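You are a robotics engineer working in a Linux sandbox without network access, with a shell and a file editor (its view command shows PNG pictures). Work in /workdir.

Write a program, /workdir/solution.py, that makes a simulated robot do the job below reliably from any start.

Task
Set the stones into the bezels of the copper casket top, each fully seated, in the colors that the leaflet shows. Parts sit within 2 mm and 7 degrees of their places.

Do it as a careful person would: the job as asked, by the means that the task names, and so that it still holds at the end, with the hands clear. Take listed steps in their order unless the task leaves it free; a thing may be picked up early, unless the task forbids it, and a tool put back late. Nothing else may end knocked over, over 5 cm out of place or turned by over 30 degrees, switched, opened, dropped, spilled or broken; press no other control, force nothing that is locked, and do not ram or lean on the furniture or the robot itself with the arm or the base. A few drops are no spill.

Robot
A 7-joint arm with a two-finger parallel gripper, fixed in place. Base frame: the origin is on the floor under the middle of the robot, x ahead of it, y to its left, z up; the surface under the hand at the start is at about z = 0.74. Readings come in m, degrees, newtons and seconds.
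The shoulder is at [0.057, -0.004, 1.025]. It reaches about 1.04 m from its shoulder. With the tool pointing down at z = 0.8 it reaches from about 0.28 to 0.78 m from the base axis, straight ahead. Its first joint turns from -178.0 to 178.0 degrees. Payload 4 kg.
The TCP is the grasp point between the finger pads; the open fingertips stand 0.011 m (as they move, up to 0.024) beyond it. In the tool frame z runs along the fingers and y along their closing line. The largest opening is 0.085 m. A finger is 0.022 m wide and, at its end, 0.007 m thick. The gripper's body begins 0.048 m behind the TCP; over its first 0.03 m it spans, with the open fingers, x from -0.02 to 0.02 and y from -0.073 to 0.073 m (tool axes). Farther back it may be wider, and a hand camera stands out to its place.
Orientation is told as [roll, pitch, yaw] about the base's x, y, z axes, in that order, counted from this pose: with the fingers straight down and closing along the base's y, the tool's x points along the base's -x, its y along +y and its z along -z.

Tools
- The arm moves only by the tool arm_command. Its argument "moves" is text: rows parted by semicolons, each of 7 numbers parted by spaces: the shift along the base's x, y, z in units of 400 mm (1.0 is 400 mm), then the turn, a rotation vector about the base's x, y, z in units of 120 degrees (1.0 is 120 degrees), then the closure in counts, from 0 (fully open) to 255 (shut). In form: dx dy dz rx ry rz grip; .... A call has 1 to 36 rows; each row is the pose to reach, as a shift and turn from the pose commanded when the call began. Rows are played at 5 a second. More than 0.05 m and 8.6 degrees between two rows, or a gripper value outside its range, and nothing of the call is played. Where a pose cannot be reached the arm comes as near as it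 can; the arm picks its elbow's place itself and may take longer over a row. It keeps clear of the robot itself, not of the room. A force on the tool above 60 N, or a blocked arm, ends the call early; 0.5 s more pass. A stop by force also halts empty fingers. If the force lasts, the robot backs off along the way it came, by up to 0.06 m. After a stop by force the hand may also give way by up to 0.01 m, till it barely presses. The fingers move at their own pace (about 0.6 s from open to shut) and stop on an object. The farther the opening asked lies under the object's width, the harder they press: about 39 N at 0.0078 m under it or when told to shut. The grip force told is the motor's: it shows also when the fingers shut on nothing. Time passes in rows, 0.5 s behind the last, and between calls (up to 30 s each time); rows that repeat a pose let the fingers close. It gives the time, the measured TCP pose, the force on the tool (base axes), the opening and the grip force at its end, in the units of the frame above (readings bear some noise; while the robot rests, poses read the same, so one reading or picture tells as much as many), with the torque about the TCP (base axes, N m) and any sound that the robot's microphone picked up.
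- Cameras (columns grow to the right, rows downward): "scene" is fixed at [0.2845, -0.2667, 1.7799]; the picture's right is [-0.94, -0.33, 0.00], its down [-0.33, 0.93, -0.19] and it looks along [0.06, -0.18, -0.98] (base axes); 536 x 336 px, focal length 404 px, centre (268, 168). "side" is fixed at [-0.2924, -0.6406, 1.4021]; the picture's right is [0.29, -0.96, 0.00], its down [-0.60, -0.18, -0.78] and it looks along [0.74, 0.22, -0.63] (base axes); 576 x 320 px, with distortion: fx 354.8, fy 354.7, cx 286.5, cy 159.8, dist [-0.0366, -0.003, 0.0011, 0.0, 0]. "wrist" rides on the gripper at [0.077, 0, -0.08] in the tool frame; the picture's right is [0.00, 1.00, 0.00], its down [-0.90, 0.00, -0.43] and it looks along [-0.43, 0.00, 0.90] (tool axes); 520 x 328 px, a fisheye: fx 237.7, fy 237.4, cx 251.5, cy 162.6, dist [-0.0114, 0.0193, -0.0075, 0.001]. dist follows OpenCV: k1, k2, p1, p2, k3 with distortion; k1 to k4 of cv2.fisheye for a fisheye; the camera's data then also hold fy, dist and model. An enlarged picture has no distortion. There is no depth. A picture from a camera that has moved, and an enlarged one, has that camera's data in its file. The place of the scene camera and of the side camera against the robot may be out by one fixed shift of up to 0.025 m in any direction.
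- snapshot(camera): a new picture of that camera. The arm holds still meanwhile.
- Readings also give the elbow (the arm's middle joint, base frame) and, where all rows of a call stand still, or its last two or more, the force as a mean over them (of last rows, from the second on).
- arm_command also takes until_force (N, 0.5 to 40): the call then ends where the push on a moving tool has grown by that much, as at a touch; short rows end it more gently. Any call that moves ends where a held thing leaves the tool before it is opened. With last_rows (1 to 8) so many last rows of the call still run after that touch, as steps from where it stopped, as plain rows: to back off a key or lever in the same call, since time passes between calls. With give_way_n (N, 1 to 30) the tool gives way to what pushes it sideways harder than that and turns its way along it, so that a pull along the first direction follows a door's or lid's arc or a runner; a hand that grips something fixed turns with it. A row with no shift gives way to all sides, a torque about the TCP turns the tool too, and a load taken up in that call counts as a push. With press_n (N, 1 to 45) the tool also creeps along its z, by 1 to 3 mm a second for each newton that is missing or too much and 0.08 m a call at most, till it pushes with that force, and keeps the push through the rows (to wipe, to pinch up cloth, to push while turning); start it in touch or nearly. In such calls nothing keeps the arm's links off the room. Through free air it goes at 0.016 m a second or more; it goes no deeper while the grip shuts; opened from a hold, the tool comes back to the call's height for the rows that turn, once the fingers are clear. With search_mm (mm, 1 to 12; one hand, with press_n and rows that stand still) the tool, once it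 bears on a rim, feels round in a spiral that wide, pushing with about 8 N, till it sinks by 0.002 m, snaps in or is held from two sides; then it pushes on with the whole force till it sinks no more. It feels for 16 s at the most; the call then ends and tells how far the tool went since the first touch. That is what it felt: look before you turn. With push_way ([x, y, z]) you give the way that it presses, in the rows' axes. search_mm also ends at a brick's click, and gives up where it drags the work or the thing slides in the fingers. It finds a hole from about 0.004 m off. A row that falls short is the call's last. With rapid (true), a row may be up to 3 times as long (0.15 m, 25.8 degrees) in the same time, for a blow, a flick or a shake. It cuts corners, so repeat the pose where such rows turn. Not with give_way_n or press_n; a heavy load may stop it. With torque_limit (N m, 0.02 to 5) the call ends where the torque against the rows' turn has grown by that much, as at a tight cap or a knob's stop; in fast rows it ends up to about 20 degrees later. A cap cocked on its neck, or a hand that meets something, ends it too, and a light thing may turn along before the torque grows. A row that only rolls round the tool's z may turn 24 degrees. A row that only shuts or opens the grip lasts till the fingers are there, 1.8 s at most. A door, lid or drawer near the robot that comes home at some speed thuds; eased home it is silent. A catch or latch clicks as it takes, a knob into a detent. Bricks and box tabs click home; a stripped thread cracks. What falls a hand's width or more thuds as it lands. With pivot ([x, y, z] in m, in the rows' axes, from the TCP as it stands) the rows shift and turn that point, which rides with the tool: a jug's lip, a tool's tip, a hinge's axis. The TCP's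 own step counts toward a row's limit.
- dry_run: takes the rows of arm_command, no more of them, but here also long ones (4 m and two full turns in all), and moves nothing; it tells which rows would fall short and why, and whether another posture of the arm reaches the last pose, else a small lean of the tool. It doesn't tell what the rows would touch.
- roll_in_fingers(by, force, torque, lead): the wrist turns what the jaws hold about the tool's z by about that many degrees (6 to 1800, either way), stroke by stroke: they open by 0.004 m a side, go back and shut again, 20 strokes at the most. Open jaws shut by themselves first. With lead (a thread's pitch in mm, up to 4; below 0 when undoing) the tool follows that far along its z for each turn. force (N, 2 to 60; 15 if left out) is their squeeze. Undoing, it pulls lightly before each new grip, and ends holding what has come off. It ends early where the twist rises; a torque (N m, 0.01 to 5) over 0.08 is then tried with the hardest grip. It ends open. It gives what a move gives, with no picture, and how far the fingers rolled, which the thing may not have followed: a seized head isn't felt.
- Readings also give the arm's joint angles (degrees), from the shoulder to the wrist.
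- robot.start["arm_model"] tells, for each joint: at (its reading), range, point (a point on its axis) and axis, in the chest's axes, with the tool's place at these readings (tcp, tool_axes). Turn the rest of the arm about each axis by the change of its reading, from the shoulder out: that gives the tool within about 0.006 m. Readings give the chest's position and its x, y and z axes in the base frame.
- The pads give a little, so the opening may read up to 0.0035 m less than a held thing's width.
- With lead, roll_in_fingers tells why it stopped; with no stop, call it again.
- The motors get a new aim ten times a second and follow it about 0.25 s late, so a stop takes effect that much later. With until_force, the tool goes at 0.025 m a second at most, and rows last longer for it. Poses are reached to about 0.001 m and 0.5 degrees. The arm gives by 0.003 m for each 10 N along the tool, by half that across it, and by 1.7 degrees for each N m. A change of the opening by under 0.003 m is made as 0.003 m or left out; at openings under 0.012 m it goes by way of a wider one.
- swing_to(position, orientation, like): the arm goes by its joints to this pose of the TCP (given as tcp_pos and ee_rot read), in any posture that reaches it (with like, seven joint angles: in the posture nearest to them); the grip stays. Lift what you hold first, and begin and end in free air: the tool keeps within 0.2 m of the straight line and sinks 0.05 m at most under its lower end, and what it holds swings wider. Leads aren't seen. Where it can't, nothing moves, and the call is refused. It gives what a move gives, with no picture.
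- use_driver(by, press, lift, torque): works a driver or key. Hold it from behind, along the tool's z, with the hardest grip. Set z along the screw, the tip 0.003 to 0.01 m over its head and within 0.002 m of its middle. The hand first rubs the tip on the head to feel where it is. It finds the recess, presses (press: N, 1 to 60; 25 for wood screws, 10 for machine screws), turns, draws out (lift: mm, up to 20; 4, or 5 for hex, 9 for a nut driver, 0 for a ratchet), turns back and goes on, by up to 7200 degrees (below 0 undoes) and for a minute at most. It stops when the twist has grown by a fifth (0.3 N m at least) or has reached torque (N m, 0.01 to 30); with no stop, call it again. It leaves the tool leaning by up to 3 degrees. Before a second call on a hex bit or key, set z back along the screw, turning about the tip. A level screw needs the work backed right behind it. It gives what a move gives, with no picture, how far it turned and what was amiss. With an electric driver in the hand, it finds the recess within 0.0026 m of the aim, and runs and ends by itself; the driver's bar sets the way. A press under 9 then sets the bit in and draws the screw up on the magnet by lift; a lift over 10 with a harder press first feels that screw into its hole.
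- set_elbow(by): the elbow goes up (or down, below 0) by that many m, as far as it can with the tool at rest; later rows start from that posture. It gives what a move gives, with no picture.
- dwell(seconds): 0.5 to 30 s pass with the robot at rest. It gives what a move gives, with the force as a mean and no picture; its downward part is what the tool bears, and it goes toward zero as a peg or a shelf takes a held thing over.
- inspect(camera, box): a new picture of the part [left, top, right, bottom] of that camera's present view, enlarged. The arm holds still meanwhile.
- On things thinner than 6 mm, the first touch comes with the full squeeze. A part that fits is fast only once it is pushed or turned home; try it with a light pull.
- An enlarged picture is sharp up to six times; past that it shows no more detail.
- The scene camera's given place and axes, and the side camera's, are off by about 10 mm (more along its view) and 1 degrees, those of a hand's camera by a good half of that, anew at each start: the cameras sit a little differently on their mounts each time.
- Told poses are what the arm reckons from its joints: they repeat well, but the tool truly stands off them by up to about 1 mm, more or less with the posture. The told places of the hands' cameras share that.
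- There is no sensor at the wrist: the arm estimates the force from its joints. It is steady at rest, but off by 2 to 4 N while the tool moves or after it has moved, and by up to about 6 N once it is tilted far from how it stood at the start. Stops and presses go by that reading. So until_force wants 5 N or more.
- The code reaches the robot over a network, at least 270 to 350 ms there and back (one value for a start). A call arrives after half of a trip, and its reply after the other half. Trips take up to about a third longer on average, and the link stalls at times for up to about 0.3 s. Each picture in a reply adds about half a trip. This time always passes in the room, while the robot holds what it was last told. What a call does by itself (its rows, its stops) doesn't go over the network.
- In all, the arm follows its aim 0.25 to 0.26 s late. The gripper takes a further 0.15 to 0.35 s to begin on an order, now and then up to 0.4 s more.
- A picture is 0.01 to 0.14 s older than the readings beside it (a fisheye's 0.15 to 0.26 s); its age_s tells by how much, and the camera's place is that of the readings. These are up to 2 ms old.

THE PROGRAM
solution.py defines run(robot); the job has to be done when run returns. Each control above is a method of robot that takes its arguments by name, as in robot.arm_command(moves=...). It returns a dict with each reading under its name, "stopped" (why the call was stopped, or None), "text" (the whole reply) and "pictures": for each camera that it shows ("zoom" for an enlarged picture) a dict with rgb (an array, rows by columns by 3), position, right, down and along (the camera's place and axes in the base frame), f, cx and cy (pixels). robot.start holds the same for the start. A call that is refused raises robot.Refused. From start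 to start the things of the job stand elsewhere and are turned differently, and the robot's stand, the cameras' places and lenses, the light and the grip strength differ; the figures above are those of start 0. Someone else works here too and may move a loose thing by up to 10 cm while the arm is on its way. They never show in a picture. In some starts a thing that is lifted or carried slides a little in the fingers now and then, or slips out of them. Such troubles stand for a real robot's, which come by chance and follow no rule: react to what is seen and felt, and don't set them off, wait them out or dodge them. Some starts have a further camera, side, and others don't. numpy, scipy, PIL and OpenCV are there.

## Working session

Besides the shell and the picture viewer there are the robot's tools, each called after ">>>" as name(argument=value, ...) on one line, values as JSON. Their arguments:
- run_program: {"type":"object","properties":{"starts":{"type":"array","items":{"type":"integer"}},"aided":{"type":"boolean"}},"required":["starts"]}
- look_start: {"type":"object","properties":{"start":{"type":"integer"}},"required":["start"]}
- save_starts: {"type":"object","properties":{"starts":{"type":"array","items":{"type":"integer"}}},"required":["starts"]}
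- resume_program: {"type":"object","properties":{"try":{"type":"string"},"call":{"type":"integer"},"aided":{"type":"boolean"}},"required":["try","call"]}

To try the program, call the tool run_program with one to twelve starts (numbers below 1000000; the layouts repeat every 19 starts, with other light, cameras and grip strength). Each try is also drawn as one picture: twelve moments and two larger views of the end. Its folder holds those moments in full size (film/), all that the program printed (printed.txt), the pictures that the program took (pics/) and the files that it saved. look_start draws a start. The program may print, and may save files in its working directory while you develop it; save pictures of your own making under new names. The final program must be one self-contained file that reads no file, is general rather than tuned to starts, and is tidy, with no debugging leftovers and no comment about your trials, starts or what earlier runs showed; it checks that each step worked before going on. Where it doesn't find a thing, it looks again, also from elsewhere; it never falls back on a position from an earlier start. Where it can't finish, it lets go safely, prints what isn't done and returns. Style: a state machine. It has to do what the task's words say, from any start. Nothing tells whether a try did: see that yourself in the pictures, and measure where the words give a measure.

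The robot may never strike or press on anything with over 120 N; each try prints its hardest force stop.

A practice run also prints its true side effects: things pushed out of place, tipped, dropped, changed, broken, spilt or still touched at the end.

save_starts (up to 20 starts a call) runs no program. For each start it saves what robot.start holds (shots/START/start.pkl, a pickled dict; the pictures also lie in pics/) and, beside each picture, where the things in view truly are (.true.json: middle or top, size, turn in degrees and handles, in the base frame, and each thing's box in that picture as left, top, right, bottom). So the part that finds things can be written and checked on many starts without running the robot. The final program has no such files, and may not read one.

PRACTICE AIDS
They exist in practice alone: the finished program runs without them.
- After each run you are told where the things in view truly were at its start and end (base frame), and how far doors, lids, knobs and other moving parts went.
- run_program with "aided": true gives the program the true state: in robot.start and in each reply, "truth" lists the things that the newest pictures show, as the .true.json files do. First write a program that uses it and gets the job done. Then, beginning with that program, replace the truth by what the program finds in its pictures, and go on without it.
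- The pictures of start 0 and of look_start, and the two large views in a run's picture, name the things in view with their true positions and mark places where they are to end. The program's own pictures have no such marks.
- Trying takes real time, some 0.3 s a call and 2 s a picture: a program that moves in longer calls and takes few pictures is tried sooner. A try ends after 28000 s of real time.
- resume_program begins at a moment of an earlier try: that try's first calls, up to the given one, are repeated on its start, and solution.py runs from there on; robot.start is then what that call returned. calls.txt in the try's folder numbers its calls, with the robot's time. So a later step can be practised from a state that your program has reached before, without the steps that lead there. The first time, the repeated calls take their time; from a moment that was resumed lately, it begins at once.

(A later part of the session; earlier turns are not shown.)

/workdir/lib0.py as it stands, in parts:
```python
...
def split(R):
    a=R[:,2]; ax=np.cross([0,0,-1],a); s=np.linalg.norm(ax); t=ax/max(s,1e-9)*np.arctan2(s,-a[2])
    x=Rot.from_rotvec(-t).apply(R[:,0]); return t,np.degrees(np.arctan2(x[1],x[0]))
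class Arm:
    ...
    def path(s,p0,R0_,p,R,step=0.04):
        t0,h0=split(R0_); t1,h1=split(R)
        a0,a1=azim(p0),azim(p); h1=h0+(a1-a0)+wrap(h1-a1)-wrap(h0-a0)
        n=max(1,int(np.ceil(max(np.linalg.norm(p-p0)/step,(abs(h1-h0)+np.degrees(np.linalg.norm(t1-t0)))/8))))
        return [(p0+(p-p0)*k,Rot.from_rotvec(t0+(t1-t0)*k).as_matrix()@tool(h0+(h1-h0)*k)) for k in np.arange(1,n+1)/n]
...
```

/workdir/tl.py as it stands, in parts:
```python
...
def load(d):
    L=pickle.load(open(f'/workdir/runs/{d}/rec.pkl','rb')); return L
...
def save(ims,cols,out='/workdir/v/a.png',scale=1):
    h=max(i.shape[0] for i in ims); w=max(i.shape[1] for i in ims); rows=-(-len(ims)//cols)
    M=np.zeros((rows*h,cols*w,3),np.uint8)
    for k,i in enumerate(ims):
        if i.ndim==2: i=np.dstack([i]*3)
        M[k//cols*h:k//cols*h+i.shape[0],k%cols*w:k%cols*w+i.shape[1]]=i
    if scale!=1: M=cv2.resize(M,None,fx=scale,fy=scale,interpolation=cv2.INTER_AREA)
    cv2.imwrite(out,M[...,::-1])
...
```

```bash
cd /workdir; cat src/p6_job.py
```

```text
# ---------------------------------------------------------------- the job

ROUGH_TABLE_HEIGHT = 0.74
LOOKING_OPENING = 0.06
SEATED = 1.3 * MM    # the largest error of outline or depth that a seated stone shows


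class GiveUp(Exception):
    """The job can't be finished."""


class Job:
    """A state machine: each state is a method that returns the next state.

    find_casket > read_leaflet > calibrate > survey > feel_table > choose, then for each stone
    choose > look > plan > approach > grasp > carry > insert > release > choose,
    or, for one that lies badly, ... > grasp > put_down > look; at last inspect > park.
    """
    MOST_STATES, MOST_SETBACKS = 700, 5

    def __init__(self, robot):
        self.arm, self.scene = Arm(robot), Scene()
        self.sightings, self.table_felt = [], False
        self.stone = self.shape = self.stone_pose = self.intent = self.held = None
        self.setbacks, self.abandoned = [], []
        self.searches = self.inspections = self.insertions = 0

    def run(self):
        state = self.find_casket
        try:
            for _ in range(self.MOST_STATES):
                try:
                    state = state()
                except Slipped:
                    state = self.after_slip
                except (Blocked, self.arm.robot.Refused):
                    state = self.after_block
                if state is None:
                    return
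            raise GiveUp("too many attempts")
        except GiveUp as reason:
            print(f"Giving up: {reason}.")
        finally:
            self.park()

    # --- helpers

    def travel(self, goal, opening=None):
        """Goes over everything to a pose; False, without moving, if there is no way there."""
        arm = self.arm
        if self.scene.casket is None:
            poses = arm.arc(arm.pose, goal)
        else:
            cargo = [self.held.place(self.shape.vertices[::7])] if arm.holding else []
            poses = Planner(arm, self.scene).route(arm.pose, goal, cargo)
        if poses is None or (arm.strain(Pose.stack(poses)).max() > 0.1 and not arm.can_follow(poses)):
            return False
        if not arm.play(poses, opening):
            raise Blocked
        return True

    def overlook(self, azimuth, radius=0.55):
        """Takes the hand camera high over a place and gives that place; None if it is out of reach."""
        table = ROUGH_TABLE_HEIGHT if self.scene.casket is None else self.scene.table
        place = self.arm.around(azimuth, radius, table)
        pose = self.arm.viewpoint(place, tool_axes(azimuth, -25.0), 0.42)
        return place if self.travel(pose, None if self.arm.holding else FULL_OPENING) else None

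    def carried(self):
        """The held stone, if any, as a solid."""
        return [(self.arm.pose @ self.held).place(self.shape.vertices)] if self.arm.holding else []

    def open_bezels(self):
        """The empty bezels of the leaflet's earliest unfinished step."""
        empty = [b for b in self.scene.bezels if not b.filled and b not in self.abandoned]
        shape = min((b.shape for b in empty), key=ASSEMBLY_ORDER.index, default=None)
        return [b for b in empty if b.shape is shape]

    def setbacks_at(self, thing):
        return sum(np.linalg.norm(place - thing.centre) < 0.02 for place in self.setbacks)

    def setback(self):
        self.setbacks.append(self.stone.centre)
        return self.choose

    # --- getting to know the place

    def find_casket(self):
        view = View(self.arm.robot.start["pictures"]["scene"])
        plates = [view.hit(plate, ROUGH_TABLE_HEIGHT) for plate, _ in copper_plates(view, 8)]
        plates = [plate for plate in plates if 0.3 < self.arm.radius(plate.mean(0)) < 0.9]
        guess = max(plates, key=lambda plate: area_of(plate[:, :2]), default=self.arm.pose.p[None]).mean(0)
        for radius, offset in product((0.55, 0.68), (0, -25, 25, -50, 50, -80, 80)):
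            place = self.overlook(self.arm.azimuth(guess) + offset, radius)
            if place is not None:
                match = match_casket(self.arm.picture(place, 0.26), self.scene.bezels, place[2] + RIM_HEIGHT)
                if match:
                    self.scene.casket = match[0]
                    return self.read_leaflet
        raise GiveUp("the casket is not to be found")

    def read_leaflet(self):
        arm, scene = self.arm, self.scene
        azimuth, radius = arm.azimuth(scene.casket.p), arm.radius(scene.casket.p)
        for back, offset in product((0.06, 0.0), (0, -14, 14, -30, 30)):
            if self.overlook(azimuth + offset, radius - back) is None:
                continue
            wide = arm.picture(arm.around(azimuth + offset, radius + 0.12, scene.table), 0.36)
            panels = [wide.hit(centroid(plate), scene.table + 0.05) for plate, _ in
                      sorted(copper_plates(wide, 4), key=lambda found: -area_of(found[0]))]
            for panel in [p for p in panels if np.linalg.norm(p - scene.casket.p) > 0.15][:3]:
                close = arm.picture(panel, 0.09)
                readings = (read_panel(close, plate, scene.bezels) for plate, _ in copper_plates(close))
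                colours = next(filter(None, readings), None)
                scene.leaflet = leaflet_foot(wide, panel, scene.table, scene.casket.p) if colours else None
                if scene.leaflet is not None:
                    for bezel, colour in zip(scene.bezels, colours):
                        bezel.colour = colour
                    return self.calibrate
        raise GiveUp("the leaflet can't be read")

    def calibrate(self):
        """Finds how the hand camera really sits by looking at the casket from several sides."""
        arm, scene = self.arm, self.scene
        sides = [(0, -20), (70, 15), (120, -10), (-90, -20), (-90, 15), (-130, 0), (0, 5), (90, -25), (-45, -10)]
        for offset, pitch in sides:
            R = tool_axes(arm.azimuth(scene.casket.p) + offset, pitch)
            if len(self.sightings) < 5 and self.travel(arm.viewpoint(scene.casket.p, R, 0.3, -8.0)):
                view = arm.picture(scene.casket.p, 0.16)
                match = match_casket(view, scene.bezels, scene.casket.p[2])
                if match:
                    self.sightings.append((view, match[1]))
                    scene.casket = match[0]
        if len(self.sightings) >= 3:
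            mount, casket, misfit = calibrate(self.sightings, scene.casket, 0.01)
            if misfit < 0.7 * MM:
                arm.mount, scene.casket = mount, casket
                return self.survey
        self.sightings, self.searches = [], self.searches + 1
        if self.searches > 2:
            raise GiveUp("the views of the casket don't agree")
        return self.find_casket

    def survey(self):
        """Maps the table from above; each fruitless search makes the next one wider."""
        arm, scene = self.arm, self.scene
        azimuth = arm.azimuth(scene.casket.p)
        span = 40 + 20 * min(self.searches, 2)
        offsets = np.arange(-span, span + 1, 20) * (1 if arm.azimuth(arm.pose.p) < azimuth else -1)
        views = []
        for radius, offset in product([0.55, 0.7][:1 + (self.searches > 1)], offsets):
            place = self.overlook(azimuth + offset, radius)
            if place is not None:
                views.append(arm.picture(place, 0.3))
        for view in views:
            match = match_casket(view, scene.bezels, scene.casket.p[2])
            if match and np.abs(match[0].place(CASKET_OUTLINE) - scene.casket.place(CASKET_OUTLINE)).max() > 0.012:
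                scene.casket = match[0]
        scene.map_table(views)
        scene.things = []
        for view in views:
            scene.observe(view)
        arm.lift_elbow()
        return self.choose if self.table_felt else self.feel_table

    def feel_table(self):
        """Touches a bare spot with the fingertips, which tells its height better than the camera does."""
        arm, scene = self.arm, self.scene
        self.table_felt = True
        handy = np.abs(arm.radius(scene.spots) - 0.52) + 0.2 * np.linalg.norm(scene.spots - arm.pose.p, axis=1)
        for spot in scene.spots[np.argsort(handy - np.minimum(scene.spot_room, 0.08))[:3]]:
            touch = Pose(tool_axes(arm.azimuth(spot)), np.r_[spot[:2], scene.table + tip_reach(0)])
            if self.travel(touch.raised(0.01), 0.0) and arm.feel(touch.raised(-0.008), 1.0 * MM, 6.0):
                error = arm.pose.p[2] - touch.p[2]
                if abs(error) < 5 * MM:
                    seen_before = calibrate(self.sightings, scene.casket, 0.01)[1]
                    arm.mount = calibrate(self.sightings, seen_before.raised(error), 0.1 * MM)[0]
                    scene.casket = scene.casket.raised(error)
                    break
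        return self.choose

    def refind_casket(self):
        """Looks at the whole casket again, after it was not where it had been."""
        arm, scene = self.arm, self.scene
        for offset in (0, -20, 20):
            place = self.overlook(arm.azimuth(scene.casket.p) + offset, arm.radius(scene.casket.p) - 0.06)
            match = place is not None and match_casket(arm.picture(place, 0.28), scene.bezels, scene.casket.p[2])
            if match:
                scene.casket = match[0]
                scene.track(arm.picture(scene.casket.p, 0.16), self.carried())
                return self.carry if arm.holding else self.survey
        return self.put_down if arm.holding else self.survey

    # --- taking a stone

    def choose(self):
        scene, bezels = self.scene, self.open_bezels()
        if not bezels:
            return self.inspect
        usable = [t for t in scene.things if t.colour and self.setbacks_at(t) < self.MOST_SETBACKS]
        wanted = [t for t in usable if t.colour in {b.colour for b in bezels}]
        if not wanted:
            self.searches += 1
            if self.searches <= 3:
                return self.survey
            self.abandoned += bezels
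            self.searches = 0
            return self.choose
        self.stone = min(wanted, key=lambda t: self.setbacks_at(t) + np.linalg.norm(t.centre - self.arm.pose.p))
        # A stone that lies on the casket goes first, and so does one that hems in the chosen stone.
        in_the_way = [t for t in usable if scene.on_casket(t.centre) or (
            self.setbacks_at(self.stone) >= 2 and np.linalg.norm(t.centre - self.stone.centre) < 0.06)]
        self.stone = min(in_the_way + [self.stone], key=self.setbacks_at)
        self.shape = next((b.shape for b in bezels + scene.bezels if b.colour == self.stone.colour), None)
        if self.shape is None:
            self.stone.colour = ""
            return self.choose
        return self.look

    def look(self):
        """Finds the stone's pose from two or more sides."""
        arm, scene, stone = self.arm, self.scene, self.stone
        eyes, outlines, best, lead = [], [], None, 0.0
        for _ in range(5):
            expected = stone.centre
            if not any(self.travel(pose, LOOKING_OPENING)
                       for pose in Planner(arm, scene, stone).viewpoints(expected, eyes)):
                break
            view = arm.picture(expected, 0.055)
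            eyes.append(view.pose.p)
            scene.observe(view)
            if stone not in scene.things:
                self.setback()
                return self.survey
            seen = silhouette(view, stone.colour, stone.centre, 0.015, view.cover(scene.set_stones(stone.colour)))
            if seen is None:
                continue
            trials = [scene.resting_fit(stone, self.shape, [seen, other]) for other in outlines[-2:]]
            outlines.append(seen)
            if len(outlines) > 2:
                trials.append(scene.resting_fit(stone, self.shape, outlines[-3:]))
            if trials:
                best, lead = max(trials, key=lambda trial: min(trial[1], 1.0) - trial[0].cost / 2)
                if best.cost < 2.5 and lead > 0.6:
                    break
        if best is None or best.cost > 6:
            return self.setback()
        self.stone_pose = best.pose
        return self.plan

    def plan(self):
        arm, scene = self.arm, self.scene
        bezels = [b for b in self.open_bezels() if b.colour == self.stone.colour]
        planner = Planner(arm, scene, self.stone)
        passed_over = self.setbacks_at(self.stone) // 2
        for plan in planner.plans(self.shape, self.stone_pose, bezels):
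            poses = planner.whole_way(self.shape, self.stone_pose, plan)
            if poses is not None and arm.can_follow(poses):
                passed_over -= 1
                if passed_over < 0:
                    self.intent = plan
                    return self.approach
        return self.setback()

    def approach(self):
        """Goes to just short of the stone and makes sure that it still lies as it did."""
        arm, scene, grasp = self.arm, self.scene, self.intent.grasp
        if not self.travel((self.stone_pose @ grasp.tool).backed(APPROACH), grasp.width + PLAY):
            return self.setback()
        middle = self.stone_pose.point(self.shape.middle)
        view = arm.picture(middle, 0.05)
        scene.observe(view)
        seen = silhouette(view, self.stone.colour, middle, 0.012, view.cover(scene.set_stones(self.stone.colour)))
        if seen is None:
            self.setback()
            return self.survey
        fit = StoneFitter(self.shape, [seen]).adjust(self.stone_pose, (0.8, 0.8, 0.15), (0.3, 0.3, 2))
        excess = seen.excess(self.stone_pose.place(self.shape.vertices))
        if fit.cost < 3 and np.abs(excess).max() < 3.5 * MM:
            self.stone_pose = fit.pose
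        elif excess.max() > 2 * MM or np.median(np.abs(excess)) > 1.2 * MM:
            return self.setback()
        return self.grasp

    def grasp(self):
        arm, grasp = self.arm, self.intent.grasp
        goal = self.stone_pose @ grasp.tool
        arm.move(goal.backed(APPROACH - 0.01))
        arm.feel(goal, 5 * MM)
        if np.linalg.norm(arm.pose.p - goal.p) < 2.5 * MM:
            arm.grip(0.0)
            off = arm.width - grasp.width
            if arm.width > 0.012 and (-3.5 * MM < off < 2 * MM or not grasp.firm):
                arm.holding, self.held, self.insertions = True, arm.pose.inverse() @ self.stone_pose, 0
                self.scene.things = [t for t in self.scene.things if t is not self.stone]
                return self.carry if self.intent.bezel else self.put_down
            arm.grip(grasp.width + PLAY)
        arm.move(arm.pose.backed(APPROACH))
        return self.setback()

    def put_down(self):
        """Puts the held stone on a bare spot: as planned or, failing that, wherever it can go."""
        arm, scene = self.arm, self.scene
        held = replace(self.intent.grasp, tool=self.held.inverse())
        others = Planner(arm, scene).put_downs(self.shape, arm.pose @ self.held, [held[None]])
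        for plan in chain([] if self.intent.bezel else [self.intent], others):
            goal, spot = plan.goal @ plan.grasp.tool, plan.goal.point(self.shape.middle)
            if not self.travel(goal.raised(HOVER)):
                continue
            scene.observe(arm.picture(spot, 0.07), self.carried())
            if any(np.linalg.norm(t.centre - spot) < 0.04 for t in scene.things):
                continue
            arm.move(goal.raised(0.01))
            arm.feel(goal, 2 * MM, 6.0)
            arm.grip(arm.width + 2 * PLAY)
            arm.move(arm.pose.raised(0.03))
            spot[2] = scene.table + STONE_HEIGHT / 2
            self.stone = Thing(self.stone.colour, spot, spot + 0.022 * level(np.arange(0.0, 360.0, 30.0)), 0.02)
            scene.things.append(self.stone)
            return self.choose
        raise GiveUp("there is no room to put a stone down")

    # --- setting it

    def seat_goal(self):
        """The tool's pose with the held stone seated, turned whichever alike way is nearest to the plan."""
        seats = self.scene.seat(self.intent.bezel) @ Pose(yaw(self.shape.turns), np.zeros((len(self.shape.turns), 3)))
        planned = self.intent.goal.R @ self.intent.grasp.tool.R
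        goals = seats @ self.held.inverse()
        if self.shape is ROUND:
            up = self.held.R[:, 2]
            R = turn(swing(planned @ up, UP)) @ planned
            return Pose(R, seats.p[0] - R @ self.held.p)
        return goals[(goals.R * planned).sum((1, 2)).argmax()]

    def carry(self):
        goal = self.seat_goal()
        if not Planner(self.arm, self.scene).fits(goal, self.arm.width) or not self.travel(goal.raised(HOVER)):
            return self.put_down
        return self.aim

    def aim(self, depth_doubt=0.4):
        """Measures the stone in the fingers and the bezel in one picture."""
        arm, scene = self.arm, self.scene
        expected = arm.pose @ self.held
        view = arm.picture((expected.p + scene.seat(self.intent.bezel).p) / 2 + UP * 0.008, 0.055)
        seen = silhouette(view, self.stone.colour, expected.point(self.shape.middle), 0.015)
        if seen is None:
            return self.put_down
        fitter = StoneFitter(self.shape, [seen])
        fit = fitter.adjust(expected, (3, 1.5, depth_doubt), (0.3, 0.5, 6), arm.pose.R)
        if fit.cost > 3:
            loose = fitter.adjust(expected, (6, 1.5, 4), (0.5, 12, 10), arm.pose.R)
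            fit = loose if loose.cost < 0.6 * fit.cost else fit
        self.held = arm.pose.inverse() @ fit.pose
        if scene.track(view, self.carried()) is None:
            self.insertions += 1
            return self.refind_casket if self.insertions < 3 else self.put_down
        scene.observe(view, self.carried())
        goal = self.seat_goal()
        if any(np.linalg.norm(t.centre - scene.seat(self.intent.bezel).p) < 0.03 for t in scene.things):
            return self.put_down
        return self.insert if angle_between(goal.R[:, 2], -UP) < 30 else self.put_down

    def insert(self):
        arm, goal = self.arm, self.seat_goal()
        arm.move(goal.raised(BEZEL_DEPTH + 0.008), 0.006)
        arm.feel(goal.raised(-0.006), 1.25 * MM, 10.0)
        left = arm.pose.p[2] - goal.p[2]
        if abs(left) < SEATED:
            return self.release
        seat = self.scene.seat(self.intent.bezel)
        if self.scene.seat_error(arm.picture(seat.p + UP * 0.008, 0.04), self.intent.bezel) < 0.6 * SEATED:
            return self.release
        self.insertions += 1
        arm.move(arm.pose.raised(0.012), 0.004)
        # Stopped higher than the rim, or lower than the seat, the stone must have slid in the fingers.
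        self.held = self.held.shifted(arm.pose.R[2] * (np.clip(left, 0, BEZEL_DEPTH) - left))
        return self.aim if self.insertions < 3 else self.put_down

    def release(self):
        """Lets go, and looks from straight above whether the stone sits in its bezel."""
        arm, scene, bezel = self.arm, self.scene, self.intent.bezel
        arm.grip(arm.width + PLAY)
        bezel.filled, self.searches = True, 0
        middle = scene.seat(bezel).point(self.shape.middle)
        if any(self.travel(pose) for pose in Planner(arm, scene).viewpoints(middle + UP * 0.016, distance=0.16)):
            view = arm.picture(middle, 0.06)
            scene.track(view)
            bezel.filled = scene.seat_error(view, bezel) < SEATED
            scene.observe(view)
        return self.choose

    # --- mishaps and the end

    def after_slip(self):
        self.arm.grip(max(self.arm.width, 0.03))
        return self.survey

    def after_block(self):
        arm = self.arm
        arm.play(arm.line(arm.pose, arm.pose.raised(0.04), 0.01))
        arm.lift_elbow()
        if not all(b.colour for b in self.scene.bezels):
            return self.find_casket
        if arm.mount is ORIGIN:
            return self.calibrate
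        if self.stone is not None:
            self.setback()
        return self.put_down if arm.holding else self.survey

    def inspect(self):
        """Looks at every stone once more, at a slant, and reopens the bezels where one doesn't sit."""
        arm, scene = self.arm, self.scene
        self.inspections += 1
        faulty = []
        for along in (-0.085, 0.0, 0.085):
            middle = scene.casket.point(np.array([along, 0.0, 0.016]))
            bezels = [b for b in scene.bezels if b.filled and abs(b.pose.p[0] - along) < 0.045]
            poses = Planner(arm, scene).viewpoints(middle, [middle + UP], distance=0.24)
            if any(self.travel(pose, FULL_OPENING) for pose in poses):
                view = arm.picture(middle, 0.1)
                if scene.track(view) is None and self.inspections < 3:
                    return self.refind_casket
                faulty += [b for b in bezels if scene.seat_error(view, b) > SEATED]
        for bezel in faulty:
            bezel.filled = False
        return self.survey if faulty and self.inspections < 4 else None

    def park(self):
        """Lets go of whatever is held close over the table, takes the hand away and reports what is left."""
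        arm, scene = self.arm, self.scene
        try:
            if arm.holding:
                arm.feel(arm.pose.raised(scene.table - arm.pose.p[2]), 3 * MM, 6.0)
                arm.grip(arm.width + PLAY)
            if scene.casket is not None and self.overlook(arm.azimuth(scene.casket.p), 0.5) is None:
                arm.move(arm.pose.raised(0.1))
        except (Blocked, Slipped, arm.robot.Refused):
            print("The hand could not be taken all the way clear.")
        for bezel in scene.bezels:
            if not bezel.filled:
                print(f"Not done: no {bezel.colour} stone is seated in a {bezel.shape.name} bezel.")


def run(robot):
    Job(robot).run()
```

```bash
cd /workdir; head -95 runs/008_start7/log.txt | cut -c1-260
```

```text
1 6 find_casket>read_leaflet  
4 12 read_leaflet>calibrate ypppppggggbbrr [[798.0, -34.0, 740.0], [791.0, -448.0, 740.0]] 
13 35 calibrate>survey mount [ 1.19 -0.57 -4.46] [ 0.18  0.16 -0.63] casket [ 610.98 -155.55  765.03] -91.3 table 739.2 
25 51 survey>feel_table --bbggggppppprry boards 2 spots 209 
36 58 feel_table>choose mount [ 1.16 -0.37 -4.76] [ 0.19  0.16 -0.61] casket [ 610.98 -155.55  765.42] -91.3 table 739.6 
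38 58 choose>look yellow [659. 213. 757.] r0.64 setbacks 0 
38 65 look>plan tilt 0 yaw 0.4 [659.7 213.  757.1] T[yel d[-0.3 -1.   0.1] yaw 38 tilt 0] fit(0.67,0.92)
42 65 plan>approach c1.1 w24 firm 1 pick -0/-34 -> bezel0 0/-1 tilt 0 drop 21.1 
43 71 approach>grasp tilt 0 yaw -0.2 [659.5 213.4 757.2] T[yel d[-0.5 -0.6  0.2] yaw 38 tilt 0] adj0.66
45 77 grasp>carry w 23.4 f 21 
48 87 put_down>choose  
54 87 choose>look yellow [582. 340. 748.] r0.62 setbacks 0 
54 105 look>plan tilt 0 yaw 0.4 [582.2 339.1 748.1] T[yel d[ 0.2 -1.9  0.1] yaw 25 tilt 0] fit(0.63,0.29) fit(0.44,0.25) fit(0.53,0.45) fit(0.60,0.24) fit(0.89,0.02) fit(0.65,0.35) fit(0.72,0.26) fit(0.53,0.54) fit(0.64,0.65) fit(0.64,0.47)
66 105 plan>approach c1.6 w24 firm 1 pick 0/58 -> bezel0 0/15 tilt 0 drop 21.1 
67 110 approach>grasp tilt 0 yaw 0.2 [582.  339.5 748.2] T[yel d[-0.  -1.5  0.2] yaw 25 tilt 0] adj0.49
69 115 grasp>carry w 24.1 f 20 
73 120 aim>insert dheld [-0.2  1.7 -0.5] [-0.1  0.   2.1] casket [ 611.2 -155.2] -91.4 adj0.99
74 126 insert>release err [-0.5 -0.9  0.6] F [-1.3, -1.7, -0.8] 
76 129 release>choose filled True T[yel d[-0.9 -1.8  0.2] yaw -67 tilt 0] se0.87
79 129 choose>look purple [469. 154. 748.] r0.44 setbacks 0 
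79 135 look>plan tilt 0 yaw -96.7 [470.3 154.3 748.1] T[pur d[-0.7 -1.7  0.1] yaw -96 tilt 0] fit(0.62,0.74)
83 135 plan>approach c1.2 w20 firm 1 pick 0/63 -> bezel3 0/-23 tilt 0 drop 21.1 
84 139 approach>grasp tilt 0 yaw -97.7 [470.3 154.2 748.2] T[pur d[-0.7 -1.8  0.2] yaw -96 tilt 0] adj0.51
86 145 grasp>carry w 20.3 f 20 
90 150 aim>insert dheld [ 1.6  0.4 -1.4] [ 0.1 -0.2 -2.1] casket [ 611.2 -155.6] -91.5 adj2.20
91 156 insert>release err [-0.3 -0.3  1.1] F [0.6, -2.8, -0.1] 
93 160 release>choose filled True T[pur d[-0.  -1.5  0.2] yaw 142 tilt 0] se1.05
96 160 choose>look purple [723. 174. 757.] r0.68 setbacks 0 
96 186 look>plan tilt 0 yaw -102.4 [723.4 175.7 757.2] T[pur d[-0.6 -1.3  0.2] yaw -102 tilt 0] fit(0.58,0.11) fit(0.38,0.51) fit(0.55,0.17) fit(0.55,0.15) fit(0.52,0.47) fit(0.64,0.15) fit(0.66,0.11) fit(0.58,0.61) fit(0.83,0.13) fit(0.78,0.19)
110 186 plan>approach c1.3 w20 firm 1 pick 0/63 -> bezel4 0/55 tilt 0 drop 21.1 
111 190 approach>grasp tilt 0 yaw -102.4 [723.6 175.7 757.3] T[pur d[-0.4 -1.3  0.3] yaw -102 tilt 0] adj0.48
114 196 grasp>carry w 20.3 f 22 
119 200 aim>insert dheld [  7.3  -0.3 -18.4] [  0.1 -11.4  -0.1] casket [ 611.4 -155.8] -91.3 adj6.37 adj1.72
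120 202 insert EXC Blocked()
121 206 after_block>put_down  
123 219 put_down>choose  
129 219 choose>look purple [ 407. -185.  748.] r0.39 setbacks 0 
129 234 look>plan tilt 179 yaw 73.2 [ 409.3 -176.8  747.5] T[pur d[ 0.3  0.2 -0.5] yaw 75 tilt 0] fit(0.78,0.07) fit(0.77,0.30) fit(0.91,0.06) fit(0.87,0.09) fit(1.07,0.10) fit(1.04,0.37) fit(1.03,0.17) fit(0.97,0.15) fit(1.04,0.24) fit(1.13,0.08)
139 234 plan>approach c25.3 w34 firm 1 pick 29/10 -> PUT -60/94 tilt 90 drop 2.7 
140 240 approach>grasp tilt 179 yaw 74.4 [ 409.8 -177.3  747.4] T[pur d[ 0.8 -0.3 -0.6] yaw 75 tilt 0] adj1.36
142 246 grasp>put_down w 33.9 f 21 
145 258 put_down>choose  
152 258 choose>look purple [ 337. -535.  748.] r0.60 setbacks 0 
152 264 look>plan tilt 90 yaw 117.2 [ 338.2 -539.2  749.5] T[pur d[-0.8 -0.2  0.5] yaw 117 tilt 90] fit(0.87,0.60)
157 264 plan>approach c14.9 w33 firm 1 pick -60/92 -> PUT 30/19 tilt 0 drop 1.6 
158 269 approach>grasp tilt 90 yaw 117.3 [ 337.7 -538.7  749.4] T[pur d[-1.3  0.3  0.4] yaw 117 tilt 90] adj0.25
161 275 grasp>put_down w 32.5 f 21 
164 288 put_down>choose  
171 288 choose>look purple [ 337. -325.  748.] r0.43 setbacks 0 
171 293 look>plan tilt 0 yaw 39.3 [ 335.3 -324.6  748.2] T[pur d[-1.7 -0.6  0.2] yaw 40 tilt 0] fit(0.61,0.63)
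175 293 plan>approach c1.2 w20 firm 1 pick 0/88 -> bezel1 0/13 tilt 0 drop 21.1 
176 297 approach>grasp tilt 0 yaw 39.9 [ 335.4 -324.9  748.3] T[pur d[-1.6 -0.9  0.3] yaw 40 tilt 0] adj0.61
178 302 grasp>carry w 20.3 f 20 
182 306 aim>insert dheld [ 0.7  0.3 -1.1] [-0.1 -0.3 -1.8] casket [ 610.4 -154.7] -91.3 adj4.33 adj2.74
183 312 insert>release err [ 0.6 -0.3  0.9] F [0.7, -1.4, 8.3] 
185 317 release EXC Blocked()
187 318 after_block>survey  
188 331 survey>choose --bbggggppprr boards 2 spots 217 
198 331 choose>look purple [ 364. -440.  748.] r0.53 setbacks 0 
198 337 look>plan tilt 0 yaw -77.5 [ 363.7 -439.4  748.1] T[pur d[-0.3 -0.4  0.1] yaw -78 tilt 0] fit(0.51,0.79)
202 337 plan>approach c1.3 w20 firm 1 pick 0/-22 -> bezel5 0/-54 tilt 0 drop 21.1 
203 341 approach>grasp tilt 0 yaw -77.6 [ 363.7 -438.8  748.3] T[pur d[-0.3  0.2  0.3] yaw -78 tilt 0] adj0.48
205 346 grasp>carry w 20.3 f 21 
208 357 put_down>choose  
214 357 choose>look purple [ 371. -324.  748.] r0.45 setbacks 0 
214 365 look>plan tilt 0 yaw -150.6 [ 371.7 -324.6  748.1] T[pur d[-1.3 -0.6  0.1] yaw -150 tilt 0] fit(0.65,0.17) fit(0.52,0.64) fit(0.78,0.12) fit(0.78,0.11)
220 365 plan>approach c1.3 w20 firm 1 pick 0/-104 -> bezel5 0/-54 tilt 0 drop 21.1 
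221 370 approach>grasp tilt 0 yaw -150.6 [ 372.7 -325.   748.3] T[pur d[-0.3 -1.   0.3] yaw -150 tilt 0] adj0.38
223 375 grasp>carry w 20.3 f 21 
227 379 aim>insert dheld [ 0.5 -0.1 -0.9] [ 0.  -0.1 -1.3] casket [ 611.8 -155. ] -91.4 adj0.54
228 386 insert>release err [ 0.4 -0.4  0.7] F [1.7, -1.0, 0.1] 
230 390 release>choose filled True T[pur d[-1.1 -0.7  0.2] yaw -74 tilt 0] se1.12
233 390 choose>look purple [ 603. -485.  757.] r0.73 setbacks 0 
233 397 look>plan tilt 0 yaw 163.7 [ 606.2 -484.5  757.1] T[pur d[-0.8 -0.5  0.1] yaw 164 tilt 0] fit(0.37,1.31)
237 397 plan>approach c1.7 w20 firm 1 pick -8/26 -> bezel4 -8/55 tilt 0 drop 21.1 
238 402 approach>grasp tilt 0 yaw 163.9 [ 605.7 -484.1  757.1] T[pur d[-1.3 -0.1  0.1] yaw 164 tilt 0] adj0.46
240 407 grasp>carry w 20.3 f 21 
245 411 aim>insert dheld [  8.2  -0.1 -18.6] [ 0.1 -8.   0.2] casket [ 611.2 -155.8] -91.3 adj6.11 adj1.94
246 414 insert EXC Blocked()
247 416 after_block>put_down  
248 425 put_down>choose  
254 425 choose>look purple [ 406. -184.  748.] r0.39 setbacks 0 
254 439 look>plan tilt 0 yaw -135.1 [ 400.1 -188.8  748.2] T[pur d[-0.9  0.2  0.2] yaw -134 tilt 0] fit(0.90,0.19) fit(0.73,0.16) fit(0.85,0.22) fit(0.86,0.04) fit(1.05,0.14) fit(0.87,0.20) fit(1.00,0.08) fit(0.87,0.01) fit(0.76,0.24) fit(0.86,0.18)
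264 439 plan>approach c1.3 w20 firm 1 pick -0/75 -> bezel4 0/55 tilt 0 drop 21.1 
265 447 approach>grasp tilt 0 yaw -135.0 [ 399.4 -189.9  748.4] T[pur d[-1.6 -0.9  0.4] yaw -134 tilt 0] adj0.49
267 452 grasp>carry w 20.3 f 21 
271 455 aim>insert dheld [  7.4  -0.5 -18.5] [-0.  -9.4  0.8] casket [ 611.3 -155.3] -91.2 adj6.27 adj1.72
272 458 insert EXC Blocked()
273 459 after_block>put_down  
274 469 put_down>choose  
280 469 choose>look purple [ 659. -490.  757.] r0.77 setbacks 0 
280 483 look>plan tilt 0 yaw -104.4 [ 661.8 -488.8  757.1] T[pur d[-0.2 -0.8  0.1] yaw -104 tilt 0] fit(0.48,0.60) fit(0.55,0.76) fit(0.46,0.83) fit(0.50,0.66)
287 483 plan>approach c12.7 w34 firm 1 pick -23/25 -> PUT -22/1 tilt 0 drop 1.1 
288 492 approach>grasp tilt 0 yaw -104.1 [ 660.6 -488.1  757.1] T[pur d[-1.4 -0.1  0.1] yaw -104 tilt 0] adj0.28
291 497 grasp>put_down w 33.9 f 21 
```

```bash
cd /workdir; grep -n "STOP\|REFUSED\|dry:" runs/008_start7/log.txt | cut -c1-200 | head -20; tail -3 runs/008_start7/log.txt | cut -c1-200; echo; head -120 runs/008_start13/log.txt | cut -c1-200
```

```text
519:   STOP stopped in row 2: the held thing left the tool; the commanded pose is now the measured one []
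2002 3430 put_down>choose  
2008 3430 choose>look purple [ 337. -360.  748.] r0.45 setbacks 1 
cpu 174

1 8 find_casket>read_leaflet  
4 9 read_leaflet>calibrate ypppppggggbbrr [[755.0, -362.0, 740.0], [489.0, -685.0, 740.0]] 
8 30 calibrate>survey mount [-0.43  4.62  6.64] [0.07 0.07 0.02] casket [ 425.87 -422.63  764.62] -137.4 table 738.8 
20 47 survey>feel_table --bbggggppppprry boards 2 spots 187 
31 54 feel_table>choose mount [-0.49  5.15  5.93] [0.11 0.07 0.08] casket [ 425.87 -422.63  765.52] -137.4 table 739.7 
33 54 choose>look yellow [ 555. -286.  756.] r0.57 setbacks 0 
33 60 look>plan tilt 0 yaw -5.2 [ 554.3 -285.   757.2] T[yel d[-0.7 -0.   0.2] yaw 124 tilt 0] fit(0.47,1.89)
37 60 plan>approach c1.1 w24 firm 1 pick 0/25 -> bezel0 0/2 tilt 0 drop 21.1 
38 63 approach>grasp tilt 0 yaw -5.0 [ 554.2 -285.1  757.2] T[yel d[-0.8 -0.1  0.2] yaw 124 tilt 0] adj0.48
40 68 grasp>carry w 23.6 f 28 
44 71 aim>insert dheld [-0.1  0.5 -0.4] [-0.2 -0.1  1.2] casket [ 426.  -422.5] -137.4 adj1.10
45 77 insert>release err [-0.7 -0.4  0.3] F [-3.1, 1.0, 10.8] 
47 81 release>choose filled True T[yel d[ 0.3 -0.3  0.3] yaw 81 tilt 0] se0.80
50 81 choose>look purple [ 129. -416.  747.] r0.42 setbacks 0 
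50 89 look>plan tilt 0 yaw 140.8 [ 129.5 -417.8  748.2] T[pur d[-0.5  0.2  0.2] yaw 141 tilt 0] fit(0.56,0.42) fit(0.39,0.93) fit(0.50,0.79) fit(0.52,0.65)
56 89 plan>approach c2.2 w20 firm 1 pick 0/42 -> bezel3 0/-38 tilt 0 drop 21.1 
57 95 approach>grasp tilt 0 yaw 140.9 [ 129.6 -417.9  748.4] T[pur d[-0.4  0.1  0.4] yaw 141 tilt 0] adj0.47
59 100 grasp>carry w 20.4 f 29 
63 104 aim>insert dheld [ 13.2  -0.  -20.1] [-0.3 25.6 -0.9] casket [ 425.9 -422. ] -137.4 adj3.91 adj1.51
64 111 insert>aim err [ 0.1  0.4 16.3] F [-0.6, 0.1, -2.2] seinf
68 111 aim>put_down dheld [-10.6  -0.3   1.5] [ 0.1 24.5 -4.1] casket [ 425.8 -422.7] -137.5 adj3.56 adj1.81
69 122 put_down>choose  
75 122 choose>look purple [ 326. -242.  748.] r0.36 setbacks 0 
75 130 look>plan tilt 0 yaw 43.9 [ 330.  -237.9  748.2] T[pur d[-0.   0.1  0.2] yaw 44 tilt 0] fit(0.66,0.32) fit(0.71,0.62) fit(0.83,0.19) fit(0.77,0.32)
81 130 plan>approach c1.1 w20 firm 1 pick -0/84 -> bezel1 0/2 tilt 0 drop 21.1 
82 136 approach>grasp tilt 0 yaw 43.7 [ 330.1 -238.3  748.4] T[pur d[ 0.1 -0.3  0.4] yaw 44 tilt 0] adj0.68
84 141 grasp>carry w 20.4 f 29 
88 146 aim>insert dheld [ 17.6   1.  -23.8] [  0.5  20.4 -21.3] casket [ 425.9 -421.9] -137.2 adj5.45 adj2.64
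89 148 insert EXC Blocked()
90 150 after_block>put_down  
91 161 put_down>choose  
97 161 choose>look purple [ 291. -277.  748.] r0.36 setbacks 0 
97 164 look>survey  
99 181 survey>choose --bbggggppppprr boards 2 spots 187 
110 181 choose>look purple [ 288. -719.  757.] r0.75 setbacks 0 
110 194 look>plan tilt 0 yaw -56.1 [ 286.9 -716.6  757.2] T[pur d[-0.1  0.4  0.2] yaw -56 tilt 0] fit(0.62,0.39) fit(0.45,0.48) fit(0.45,0.93) fit(0.48,0.62)
117 194 plan>approach c1.8 w20 firm 1 pick -15/16 -> bezel1 -15/2 tilt 0 drop 21.1 
118 198 approach>grasp tilt 0 yaw -56.0 [ 286.8 -716.3  757.3] T[pur d[-0.2  0.7  0.3] yaw -56 tilt 0] adj0.21
120 203 grasp>carry w 20.4 f 29 
124 207 aim>refind_casket dheld [ 12.5  -0.1 -12.6] [ 0.7 26.1 -0.1] casket [ 425.9 -421.9] -137.2 adj3.85 adj1.64 NOTRACK
125 210 refind_casket>carry  
128 221 put_down>choose  
134 221 choose>look purple [ 222. -346.  748.] r0.38 setbacks 0 
134 225 look>plan tilt 0 yaw 30.7 [ 215.9 -351.7  748.2] T[pur d[0.9 0.3 0.2] yaw 31 tilt 0] fit(0.53,0.69)
138 225 plan>approach c1.1 w20 firm 1 pick 0/96 -> bezel1 0/1 tilt 0 drop 21.1 
139 228 approach>grasp tilt 0 yaw 30.5 [ 215.4 -351.8  748.4] T[pur d[0.4 0.2 0.4] yaw 31 tilt 0] adj0.64
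141 233 grasp>carry w 20.4 f 29 
145 237 aim>insert dheld [ 17.    1.5 -22.4] [  0.2  22.7 -12. ] casket [ 425.7 -422.2] -137.4 adj4.73 adj2.64
146 240 insert EXC Blocked()
147 245 after_block>put_down  
149 256 put_down>choose  
156 256 choose>look purple [ 313. -267.  748.] r0.37 setbacks 0 
156 261 look>plan tilt 0 yaw -147.4 [ 315.1 -266.1  748.2] T[pur d[ 0.1 -0.1  0.2] yaw -147 tilt 0] fit(0.35,1.02)
160 261 plan>approach c1.1 w20 firm 1 pick -0/-100 -> bezel1 0/2 tilt 0 drop 21.1 
161 269 approach>grasp tilt 0 yaw -147.1 [ 315.1 -265.7  748.3] T[pur d[0.1 0.3 0.3] yaw -147 tilt 0] adj0.57
163 274 grasp>carry w 20.4 f 29 
167 279 aim>insert dheld [ 17.8   1.7 -23.6] [  0.5  19.5 -22.1] casket [ 425.5 -422.2] -137.4 adj5.52 adj2.68
168 281 insert EXC Blocked()
169 285 after_block>put_down  
171 296 put_down>choose  
177 296 choose>look purple [ 117. -346.  748.] r0.35 setbacks 0 
177 299 look>survey  
179 317 survey>choose --bbggggppppprr boards 2 spots 182 
190 317 choose>look purple [ 495. -102.  748.] r0.45 setbacks 0 
190 323 look>plan tilt 0 yaw -173.8 [ 497.9 -101.5  748.2] T[pur d[-0.1 -0.5  0.2] yaw -173 tilt 0] fit(0.53,0.78)
194 323 plan>approach c1.2 w20 firm 1 pick 0/19 -> bezel3 0/-37 tilt 0 drop 21.1 
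195 326 approach>grasp tilt 0 yaw -173.4 [ 497.7 -101.4  748.4] T[pur d[-0.3 -0.4  0.4] yaw -173 tilt 0] adj0.39
197 331 grasp>carry w 20.4 f 29 
201 336 aim>insert dheld [ 13.7   0.5 -19.6] [-0.2 25.  -0.7] casket [ 425.8 -422.3] -137.4 adj3.84 adj1.41
202 343 insert>aim err [-0.3  0.4 16.4] F [0.1, -1.0, -0.2] seinf
206 343 aim>insert dheld [-8.9 -1.1  0.5] [-0.   0.4 -4.8] casket [ 425.9 -422.9] -137.5 adj2.88
207 349 insert>aim err [-0.2 -0.3 16.8] F [0.7, -1.6, -1.2] se7.95
211 349 aim>put_down dheld [-4.2  0.8 -4. ] [ 0.4 14.8  7.3] casket [ 426.1 -423. ] -137.5 adj3.06 adj1.01
212 362 put_down>choose  
218 362 choose>look purple [  91. -343.  748.] r0.34 setbacks 0 
218 371 look>plan tilt 0 yaw 0.5 [  90.6 -343.5  748.3] T[pur d[0.6 0.5 0.3] yaw 1 tilt 0] fit(0.76,0.16) fit(0.61,0.79) fit(0.85,0.49) fit(0.77,0.40)
224 371 plan>approach c1.1 w20 firm 1 pick 0/84 -> bezel1 0/2 tilt 0 drop 21.1 
225 376 approach>grasp tilt 0 yaw 1.2 [  90.5 -343.4  748.4] T[pur d[0.5 0.6 0.4] yaw 1 tilt 0] adj0.61
227 380 grasp>carry w 20.4 f 29 
231 385 aim>insert dheld [ 18.8   1.  -25.9] [  0.4  22.7 -21.7] casket [ 425.5 -422.2] -137.1 adj5.67 adj2.66
232 387 insert EXC Blocked()
233 390 after_block>put_down  
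234 401 put_down>choose  
241 401 choose>look purple [  11. -522.  748.] r0.52 setbacks 0 
241 404 look>survey  
243 420 survey>choose --bbggggppppprr boards 2 spots 171 
254 420 choose>look purple [ 744. -257.  757.] r0.73 setbacks 0 
254 425 look>plan tilt 4 yaw -106.5 [ 744.  -255.2  757.9] T[pur d[ 0.  -0.2  0.9] yaw -106 tilt 0] fit(0.43,1.02)
259 425 plan>approach c14.9 w34 firm 1 pick -11/4 -> PUT -7/18 tilt 0 drop 1.1 
260 427 approach>grasp tilt 4 yaw -106.3 [ 743.7 -255.1  757.8] T[pur d[-0.3 -0.1  0.8] yaw -106 tilt 0] adj0.58
262 432 grasp>put_down w 34.0 f 28 
265 442 put_down>choose  
271 442 choose>look purple [711. -32. 748.] r0.65 setbacks 0 
271 451 look>plan tilt 0 yaw -75.3 [712.3 -31.8 748.2] T[pur d[0.3 0.2 0.2] yaw -75 tilt 0] fit(0.56,0.38) fit(0.40,0.81) fit(0.44,0.62) fit(0.49,0.55)
277 451 plan>approach c1.1 w20 firm 1 pick 0/-72 -> bezel1 0/2 tilt 0 drop 21.1 
278 459 approach>grasp tilt 0 yaw -75.4 [712.1 -32.  748.3] T[pur d[ 0.1 -0.   0.3] yaw -75 tilt 0] adj0.31
280 464 grasp>carry w 20.4 f 29 
284 468 aim>insert dheld [ 18.7   1.2 -24.8] [  0.6  21.5 -23.1] casket [ 425.6 -422.5] -137.4 adj5.72 adj2.64
285 471 insert EXC Blocked()
286 473 after_block>put_down  
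287 484 put_down>choose  
294 484 choose>look purple [  11. -627.  748.] r0.63 setbacks 0 
294 487 look>survey  
296 504 survey>choose --bbggggppppprr boards 2 spots 161 
307 504 choose>look purple [  -8. -500.  748.] r0.50 setbacks 0 
307 512 look>plan tilt 0 yaw -44.7 [  -8.3 -499.4  748.2] T[pur d[ 0.7 -0.4  0.2] yaw -44 tilt 0] fit(0.45,0.86)
311 512 plan>approach c1.1 w20 firm 1 pick 0/53 -> bezel1 0/2 tilt 0 drop 21.1 
312 516 approach>grasp tilt 0 yaw -44.3 [  -8.6 -499.   748.4] T[pur d[0.4 0.  0.4] yaw -44 tilt 0] adj0.62
314 521 grasp>carry w 20.4 f 29 
318 525 aim>insert dheld [ 18.7   1.  -24.8] [  0.4  22.7 -21. ] casket [ 426.  -422.2] -137.4 adj5.56 adj2.66
319 528 insert EXC Blocked()
320 530 after_block>put_down  
321 542 put_down>choose  
328 542 choose>look purple [641.   3. 748.] r0.58 setbacks 0 
328 545 look>survey  
330 564 survey>choose ---bbggggppppprr boards 2 spots 162 
341 564 choose>look purple [ -14. -618.  748.] r0.62 setbacks 0 
341 570 look>plan tilt 0 yaw -12.3 [ -15.  -617.3  748.2] T[pur d[-0.   0.7  0.2] yaw -12 tilt 0] fit(0.39,1.13)
345 570 plan>approach c1.1 w20 firm 1 pick -0/84 -> bezel1 0/2 tilt 0 drop 21.1 
346 577 approach>grasp tilt 0 yaw -12.2 [ -14.5 -617.2  748.3] T[pur d[0.5 0.8 0.3] yaw -12 tilt 0] adj0.52
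```

```bash
cd /workdir; cat tl.py; cat t2.py; nproc; free -g; df -h /workdir | tail -1; ls runs/008_start7 runs/008_start7/pics | head -30
```

```text
import pickle,glob,json,sys,time
src=''.join(open(f).read() for f in sorted(glob.glob('/workdir/src/p[0-9]_*.py')))
open('/tmp/sol.py','w').write(src); exec(compile(src,'/tmp/sol.py','exec'))
np.set_printoptions(suppress=True,precision=3,linewidth=200)
class Fake:
    def __init__(s,start): s.start=start
def load(d):
    L=pickle.load(open(f'/workdir/runs/{d}/rec.pkl','rb')); return L
def truths(L):
    seen={}
    for r in L:
        if isinstance(r[2],dict):
            for t in r[2].get('truth',[]): seen[tuple(t['centre'])]=t
    return list(seen.values())
def save(ims,cols,out='/workdir/v/a.png',scale=1):
    h=max(i.shape[0] for i in ims); w=max(i.shape[1] for i in ims); rows=-(-len(ims)//cols)
    M=np.zeros((rows*h,cols*w,3),np.uint8)
    for k,i in enumerate(ims):
        if i.ndim==2: i=np.dstack([i]*3)
        M[k//cols*h:k//cols*h+i.shape[0],k%cols*w:k%cols*w+i.shape[1]]=i
    if scale!=1: M=cv2.resize(M,None,fx=scale,fy=scale,interpolation=cv2.INTER_AREA)
    cv2.imwrite(out,M[...,::-1])
MOUNT={0:([1.67,-.23,12.53],[.07,.42,-.04]),4:([2.87,-4.19,-6.63],[-.06,-.14,-.06]),13:([-.82,4.76,6.73],[.06,.19,-.08]),16:([-.21,4.85,-2.91],[.22,.02,0])}
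exec(open('tl.py').read())
SH={'yellow':ROUND,'purple':TEARDROP,'green':LEAF,'red':SQUARE,'blue':SQUARE}
def scene_of(s):
    L=load(f'007_start{s}'); a=Arm(Fake(L[0][2])); a.mount=Pose(turn(MOUNT[s][1]),np.array(MOUNT[s][0])*MM); V=[]
    for r in L:
        if r[0]=='arm_command': a.reading=r[2]
        if r[0]=='inspect': v=View(r[2]['pictures']['zoom'],a.mount); v.hand=v.cover(a.solids(),2); V.append(v)
    sc=Scene(); sc.casket=match_casket(V[0],sc.bezels,0.7658)[0]
    for v in (V[0],V[5]):
        for pl,holes in copper_plates(v,8):
            c=read_panel(v,pl,sc.bezels)
            if c and sc.leaflet is None:
                sc.leaflet=leaflet_foot(v,v.hit(centroid(pl),0.8),sc.table,sc.casket.p)
                for b,x in zip(sc.bezels,c): b.colour=x
    sc.map_table(V[:5])
    for v in V[:5]: sc.observe(v)
    return a,sc,truths(L)
def rest(sh,g,ang,xy,z):
    R=yaw(ang)@turn(swing(g,-UP)); P=Pose(R,np.r_[xy,0.]); P=P.shifted(-R@sh.middle*[1,1,0]); return P.raised(z-P.place(sh.vertices)[:,2].min())
def settle(sh,P,z):
    g=-P.R[2]; c=np.vstack([-UP,UP,sh.flanks,[.719,0,.695],[-.719,0,.695],[0,.719,.695],[0,-.719,.695]][:(None if sh is SQUARE else 3)]); n=c[np.argmax(c@g)]
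    R=turn(swing(P.R@n,-UP))@P.R; Q=Pose(R,P.point(sh.middle)-R@sh.middle); return Q.raised(z-Q.place(sh.vertices)[:,2].min())
def solve(a,sc,th,sh,P,show=True):
    out=[]
    for step in range(5):
        t=time.time(); pl=Planner(a,sc,th); got=None
        for n,p in enumerate(pl.plans(sh,P,[b for b in sc.bezels if b.colour==th.colour])):
            if pl.whole_way(sh,P,p) is not None: got=p; break
        if got is None: out.append('NONE'); break
        G=P@got.grasp.tool; H=got.goal@got.grasp.tool
        sg=lambda Q: angle_between(Q.R[:,2],-UP)*(-1 if Q.R[2,0]>0 else 1)
        out.append('[%d %.1fs c%.1f w%.0f pick %.0f/%.0f %s]'%(n,time.time()-t,got.cost,got.grasp.width*1000,sg(G),a.spin(G),'SET' if got.bezel else 'put %.0f/%.0f r%.2f tilt %.0f drop %.1f'%(sg(H),a.spin(H),a.radius(H.p),angle_between(got.goal.R[:,2],UP),(got.goal.place(sh.vertices)[:,2].min()-sc.table)*1000)))
        if got.bezel: break
        P=settle(sh,got.goal,sc.table)
    return out
if __name__=='__main__':
  for s in (13,):
    a,sc,T=scene_of(s)
    for th in sc.things:
        if not th.colour: continue
        t=min(T,key=lambda t:np.linalg.norm(t['centre']-th.centre)); sh=SH[th.colour]; z=0.749 if t['centre'][2]>0.755 else 0.74
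        g={0:-UP,90:sh.flanks[0],180:UP,134:np.array([0,.719,.695])}.get(t['tilt'],-UP)
        print(s,th.colour,'r%.2f'%a.radius(th.centre),t['tilt'],*solve(a,sc,th,sh,rest(sh,g,t['yaw'],t['centre'][:2],z)))
2
               total        used        free      shared  buff/cache   available
Mem:               3           0           3           0           0           3
Swap:              0           0           0
/dev/vda        252G  2.8G   79G   4% /
runs/008_start7:
calls.txt
film
film.png
log.txt
pics
printed.txt
rec.pkl
solution.py

runs/008_start7/pics:
000_scene.json
000_scene.png
000_side.json
000_side.png
000_wrist.json
000_wrist.png
004_zoom.json
004_zoom.png
006_zoom.json
006_zoom.png
007_zoom.json
007_zoom.png
008_zoom.json
008_zoom.png
009_zoom.json
009_zoom.png
012_zoom.json
012_zoom.png
013_zoom.json
```

```bash
cd /workdir; ls -la runs/008_start7/rec.pkl; python3 - <<'E'
import pickle,os,glob
for d in ('008_start7','008_start13'):
    L=pickle.load(open(f'runs/{d}/rec.pkl','rb'))[:480]
    pickle.dump(L,open(f'runs/{d}/rec.pkl','wb')); del L
    for f in glob.glob(f'runs/{d}/pics/*'):
        n=os.path.basename(f).split('_')[0]
        if int(n)>3: os.remove(f)
E
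python3 - <<'E'
exec(open('/workdir/tl.py').read())
L=load('008_start7')
def pic(L,n):
    while L[n][0]!='inspect': n+=1
    return L[n][2]['pictures']['zoom']['rgb']
ims=[pic(L,n) for n in (73,90,119,182,227)]
L=load('008_start13')
ims+=[pic(L,n) for n in (44,63,88,124)]
save(ims,3,scale=0.8)
E
```

```text
-rw-r--r-- 1 agent agent 465728487 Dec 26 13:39 runs/008_start7/rec.pkl
```

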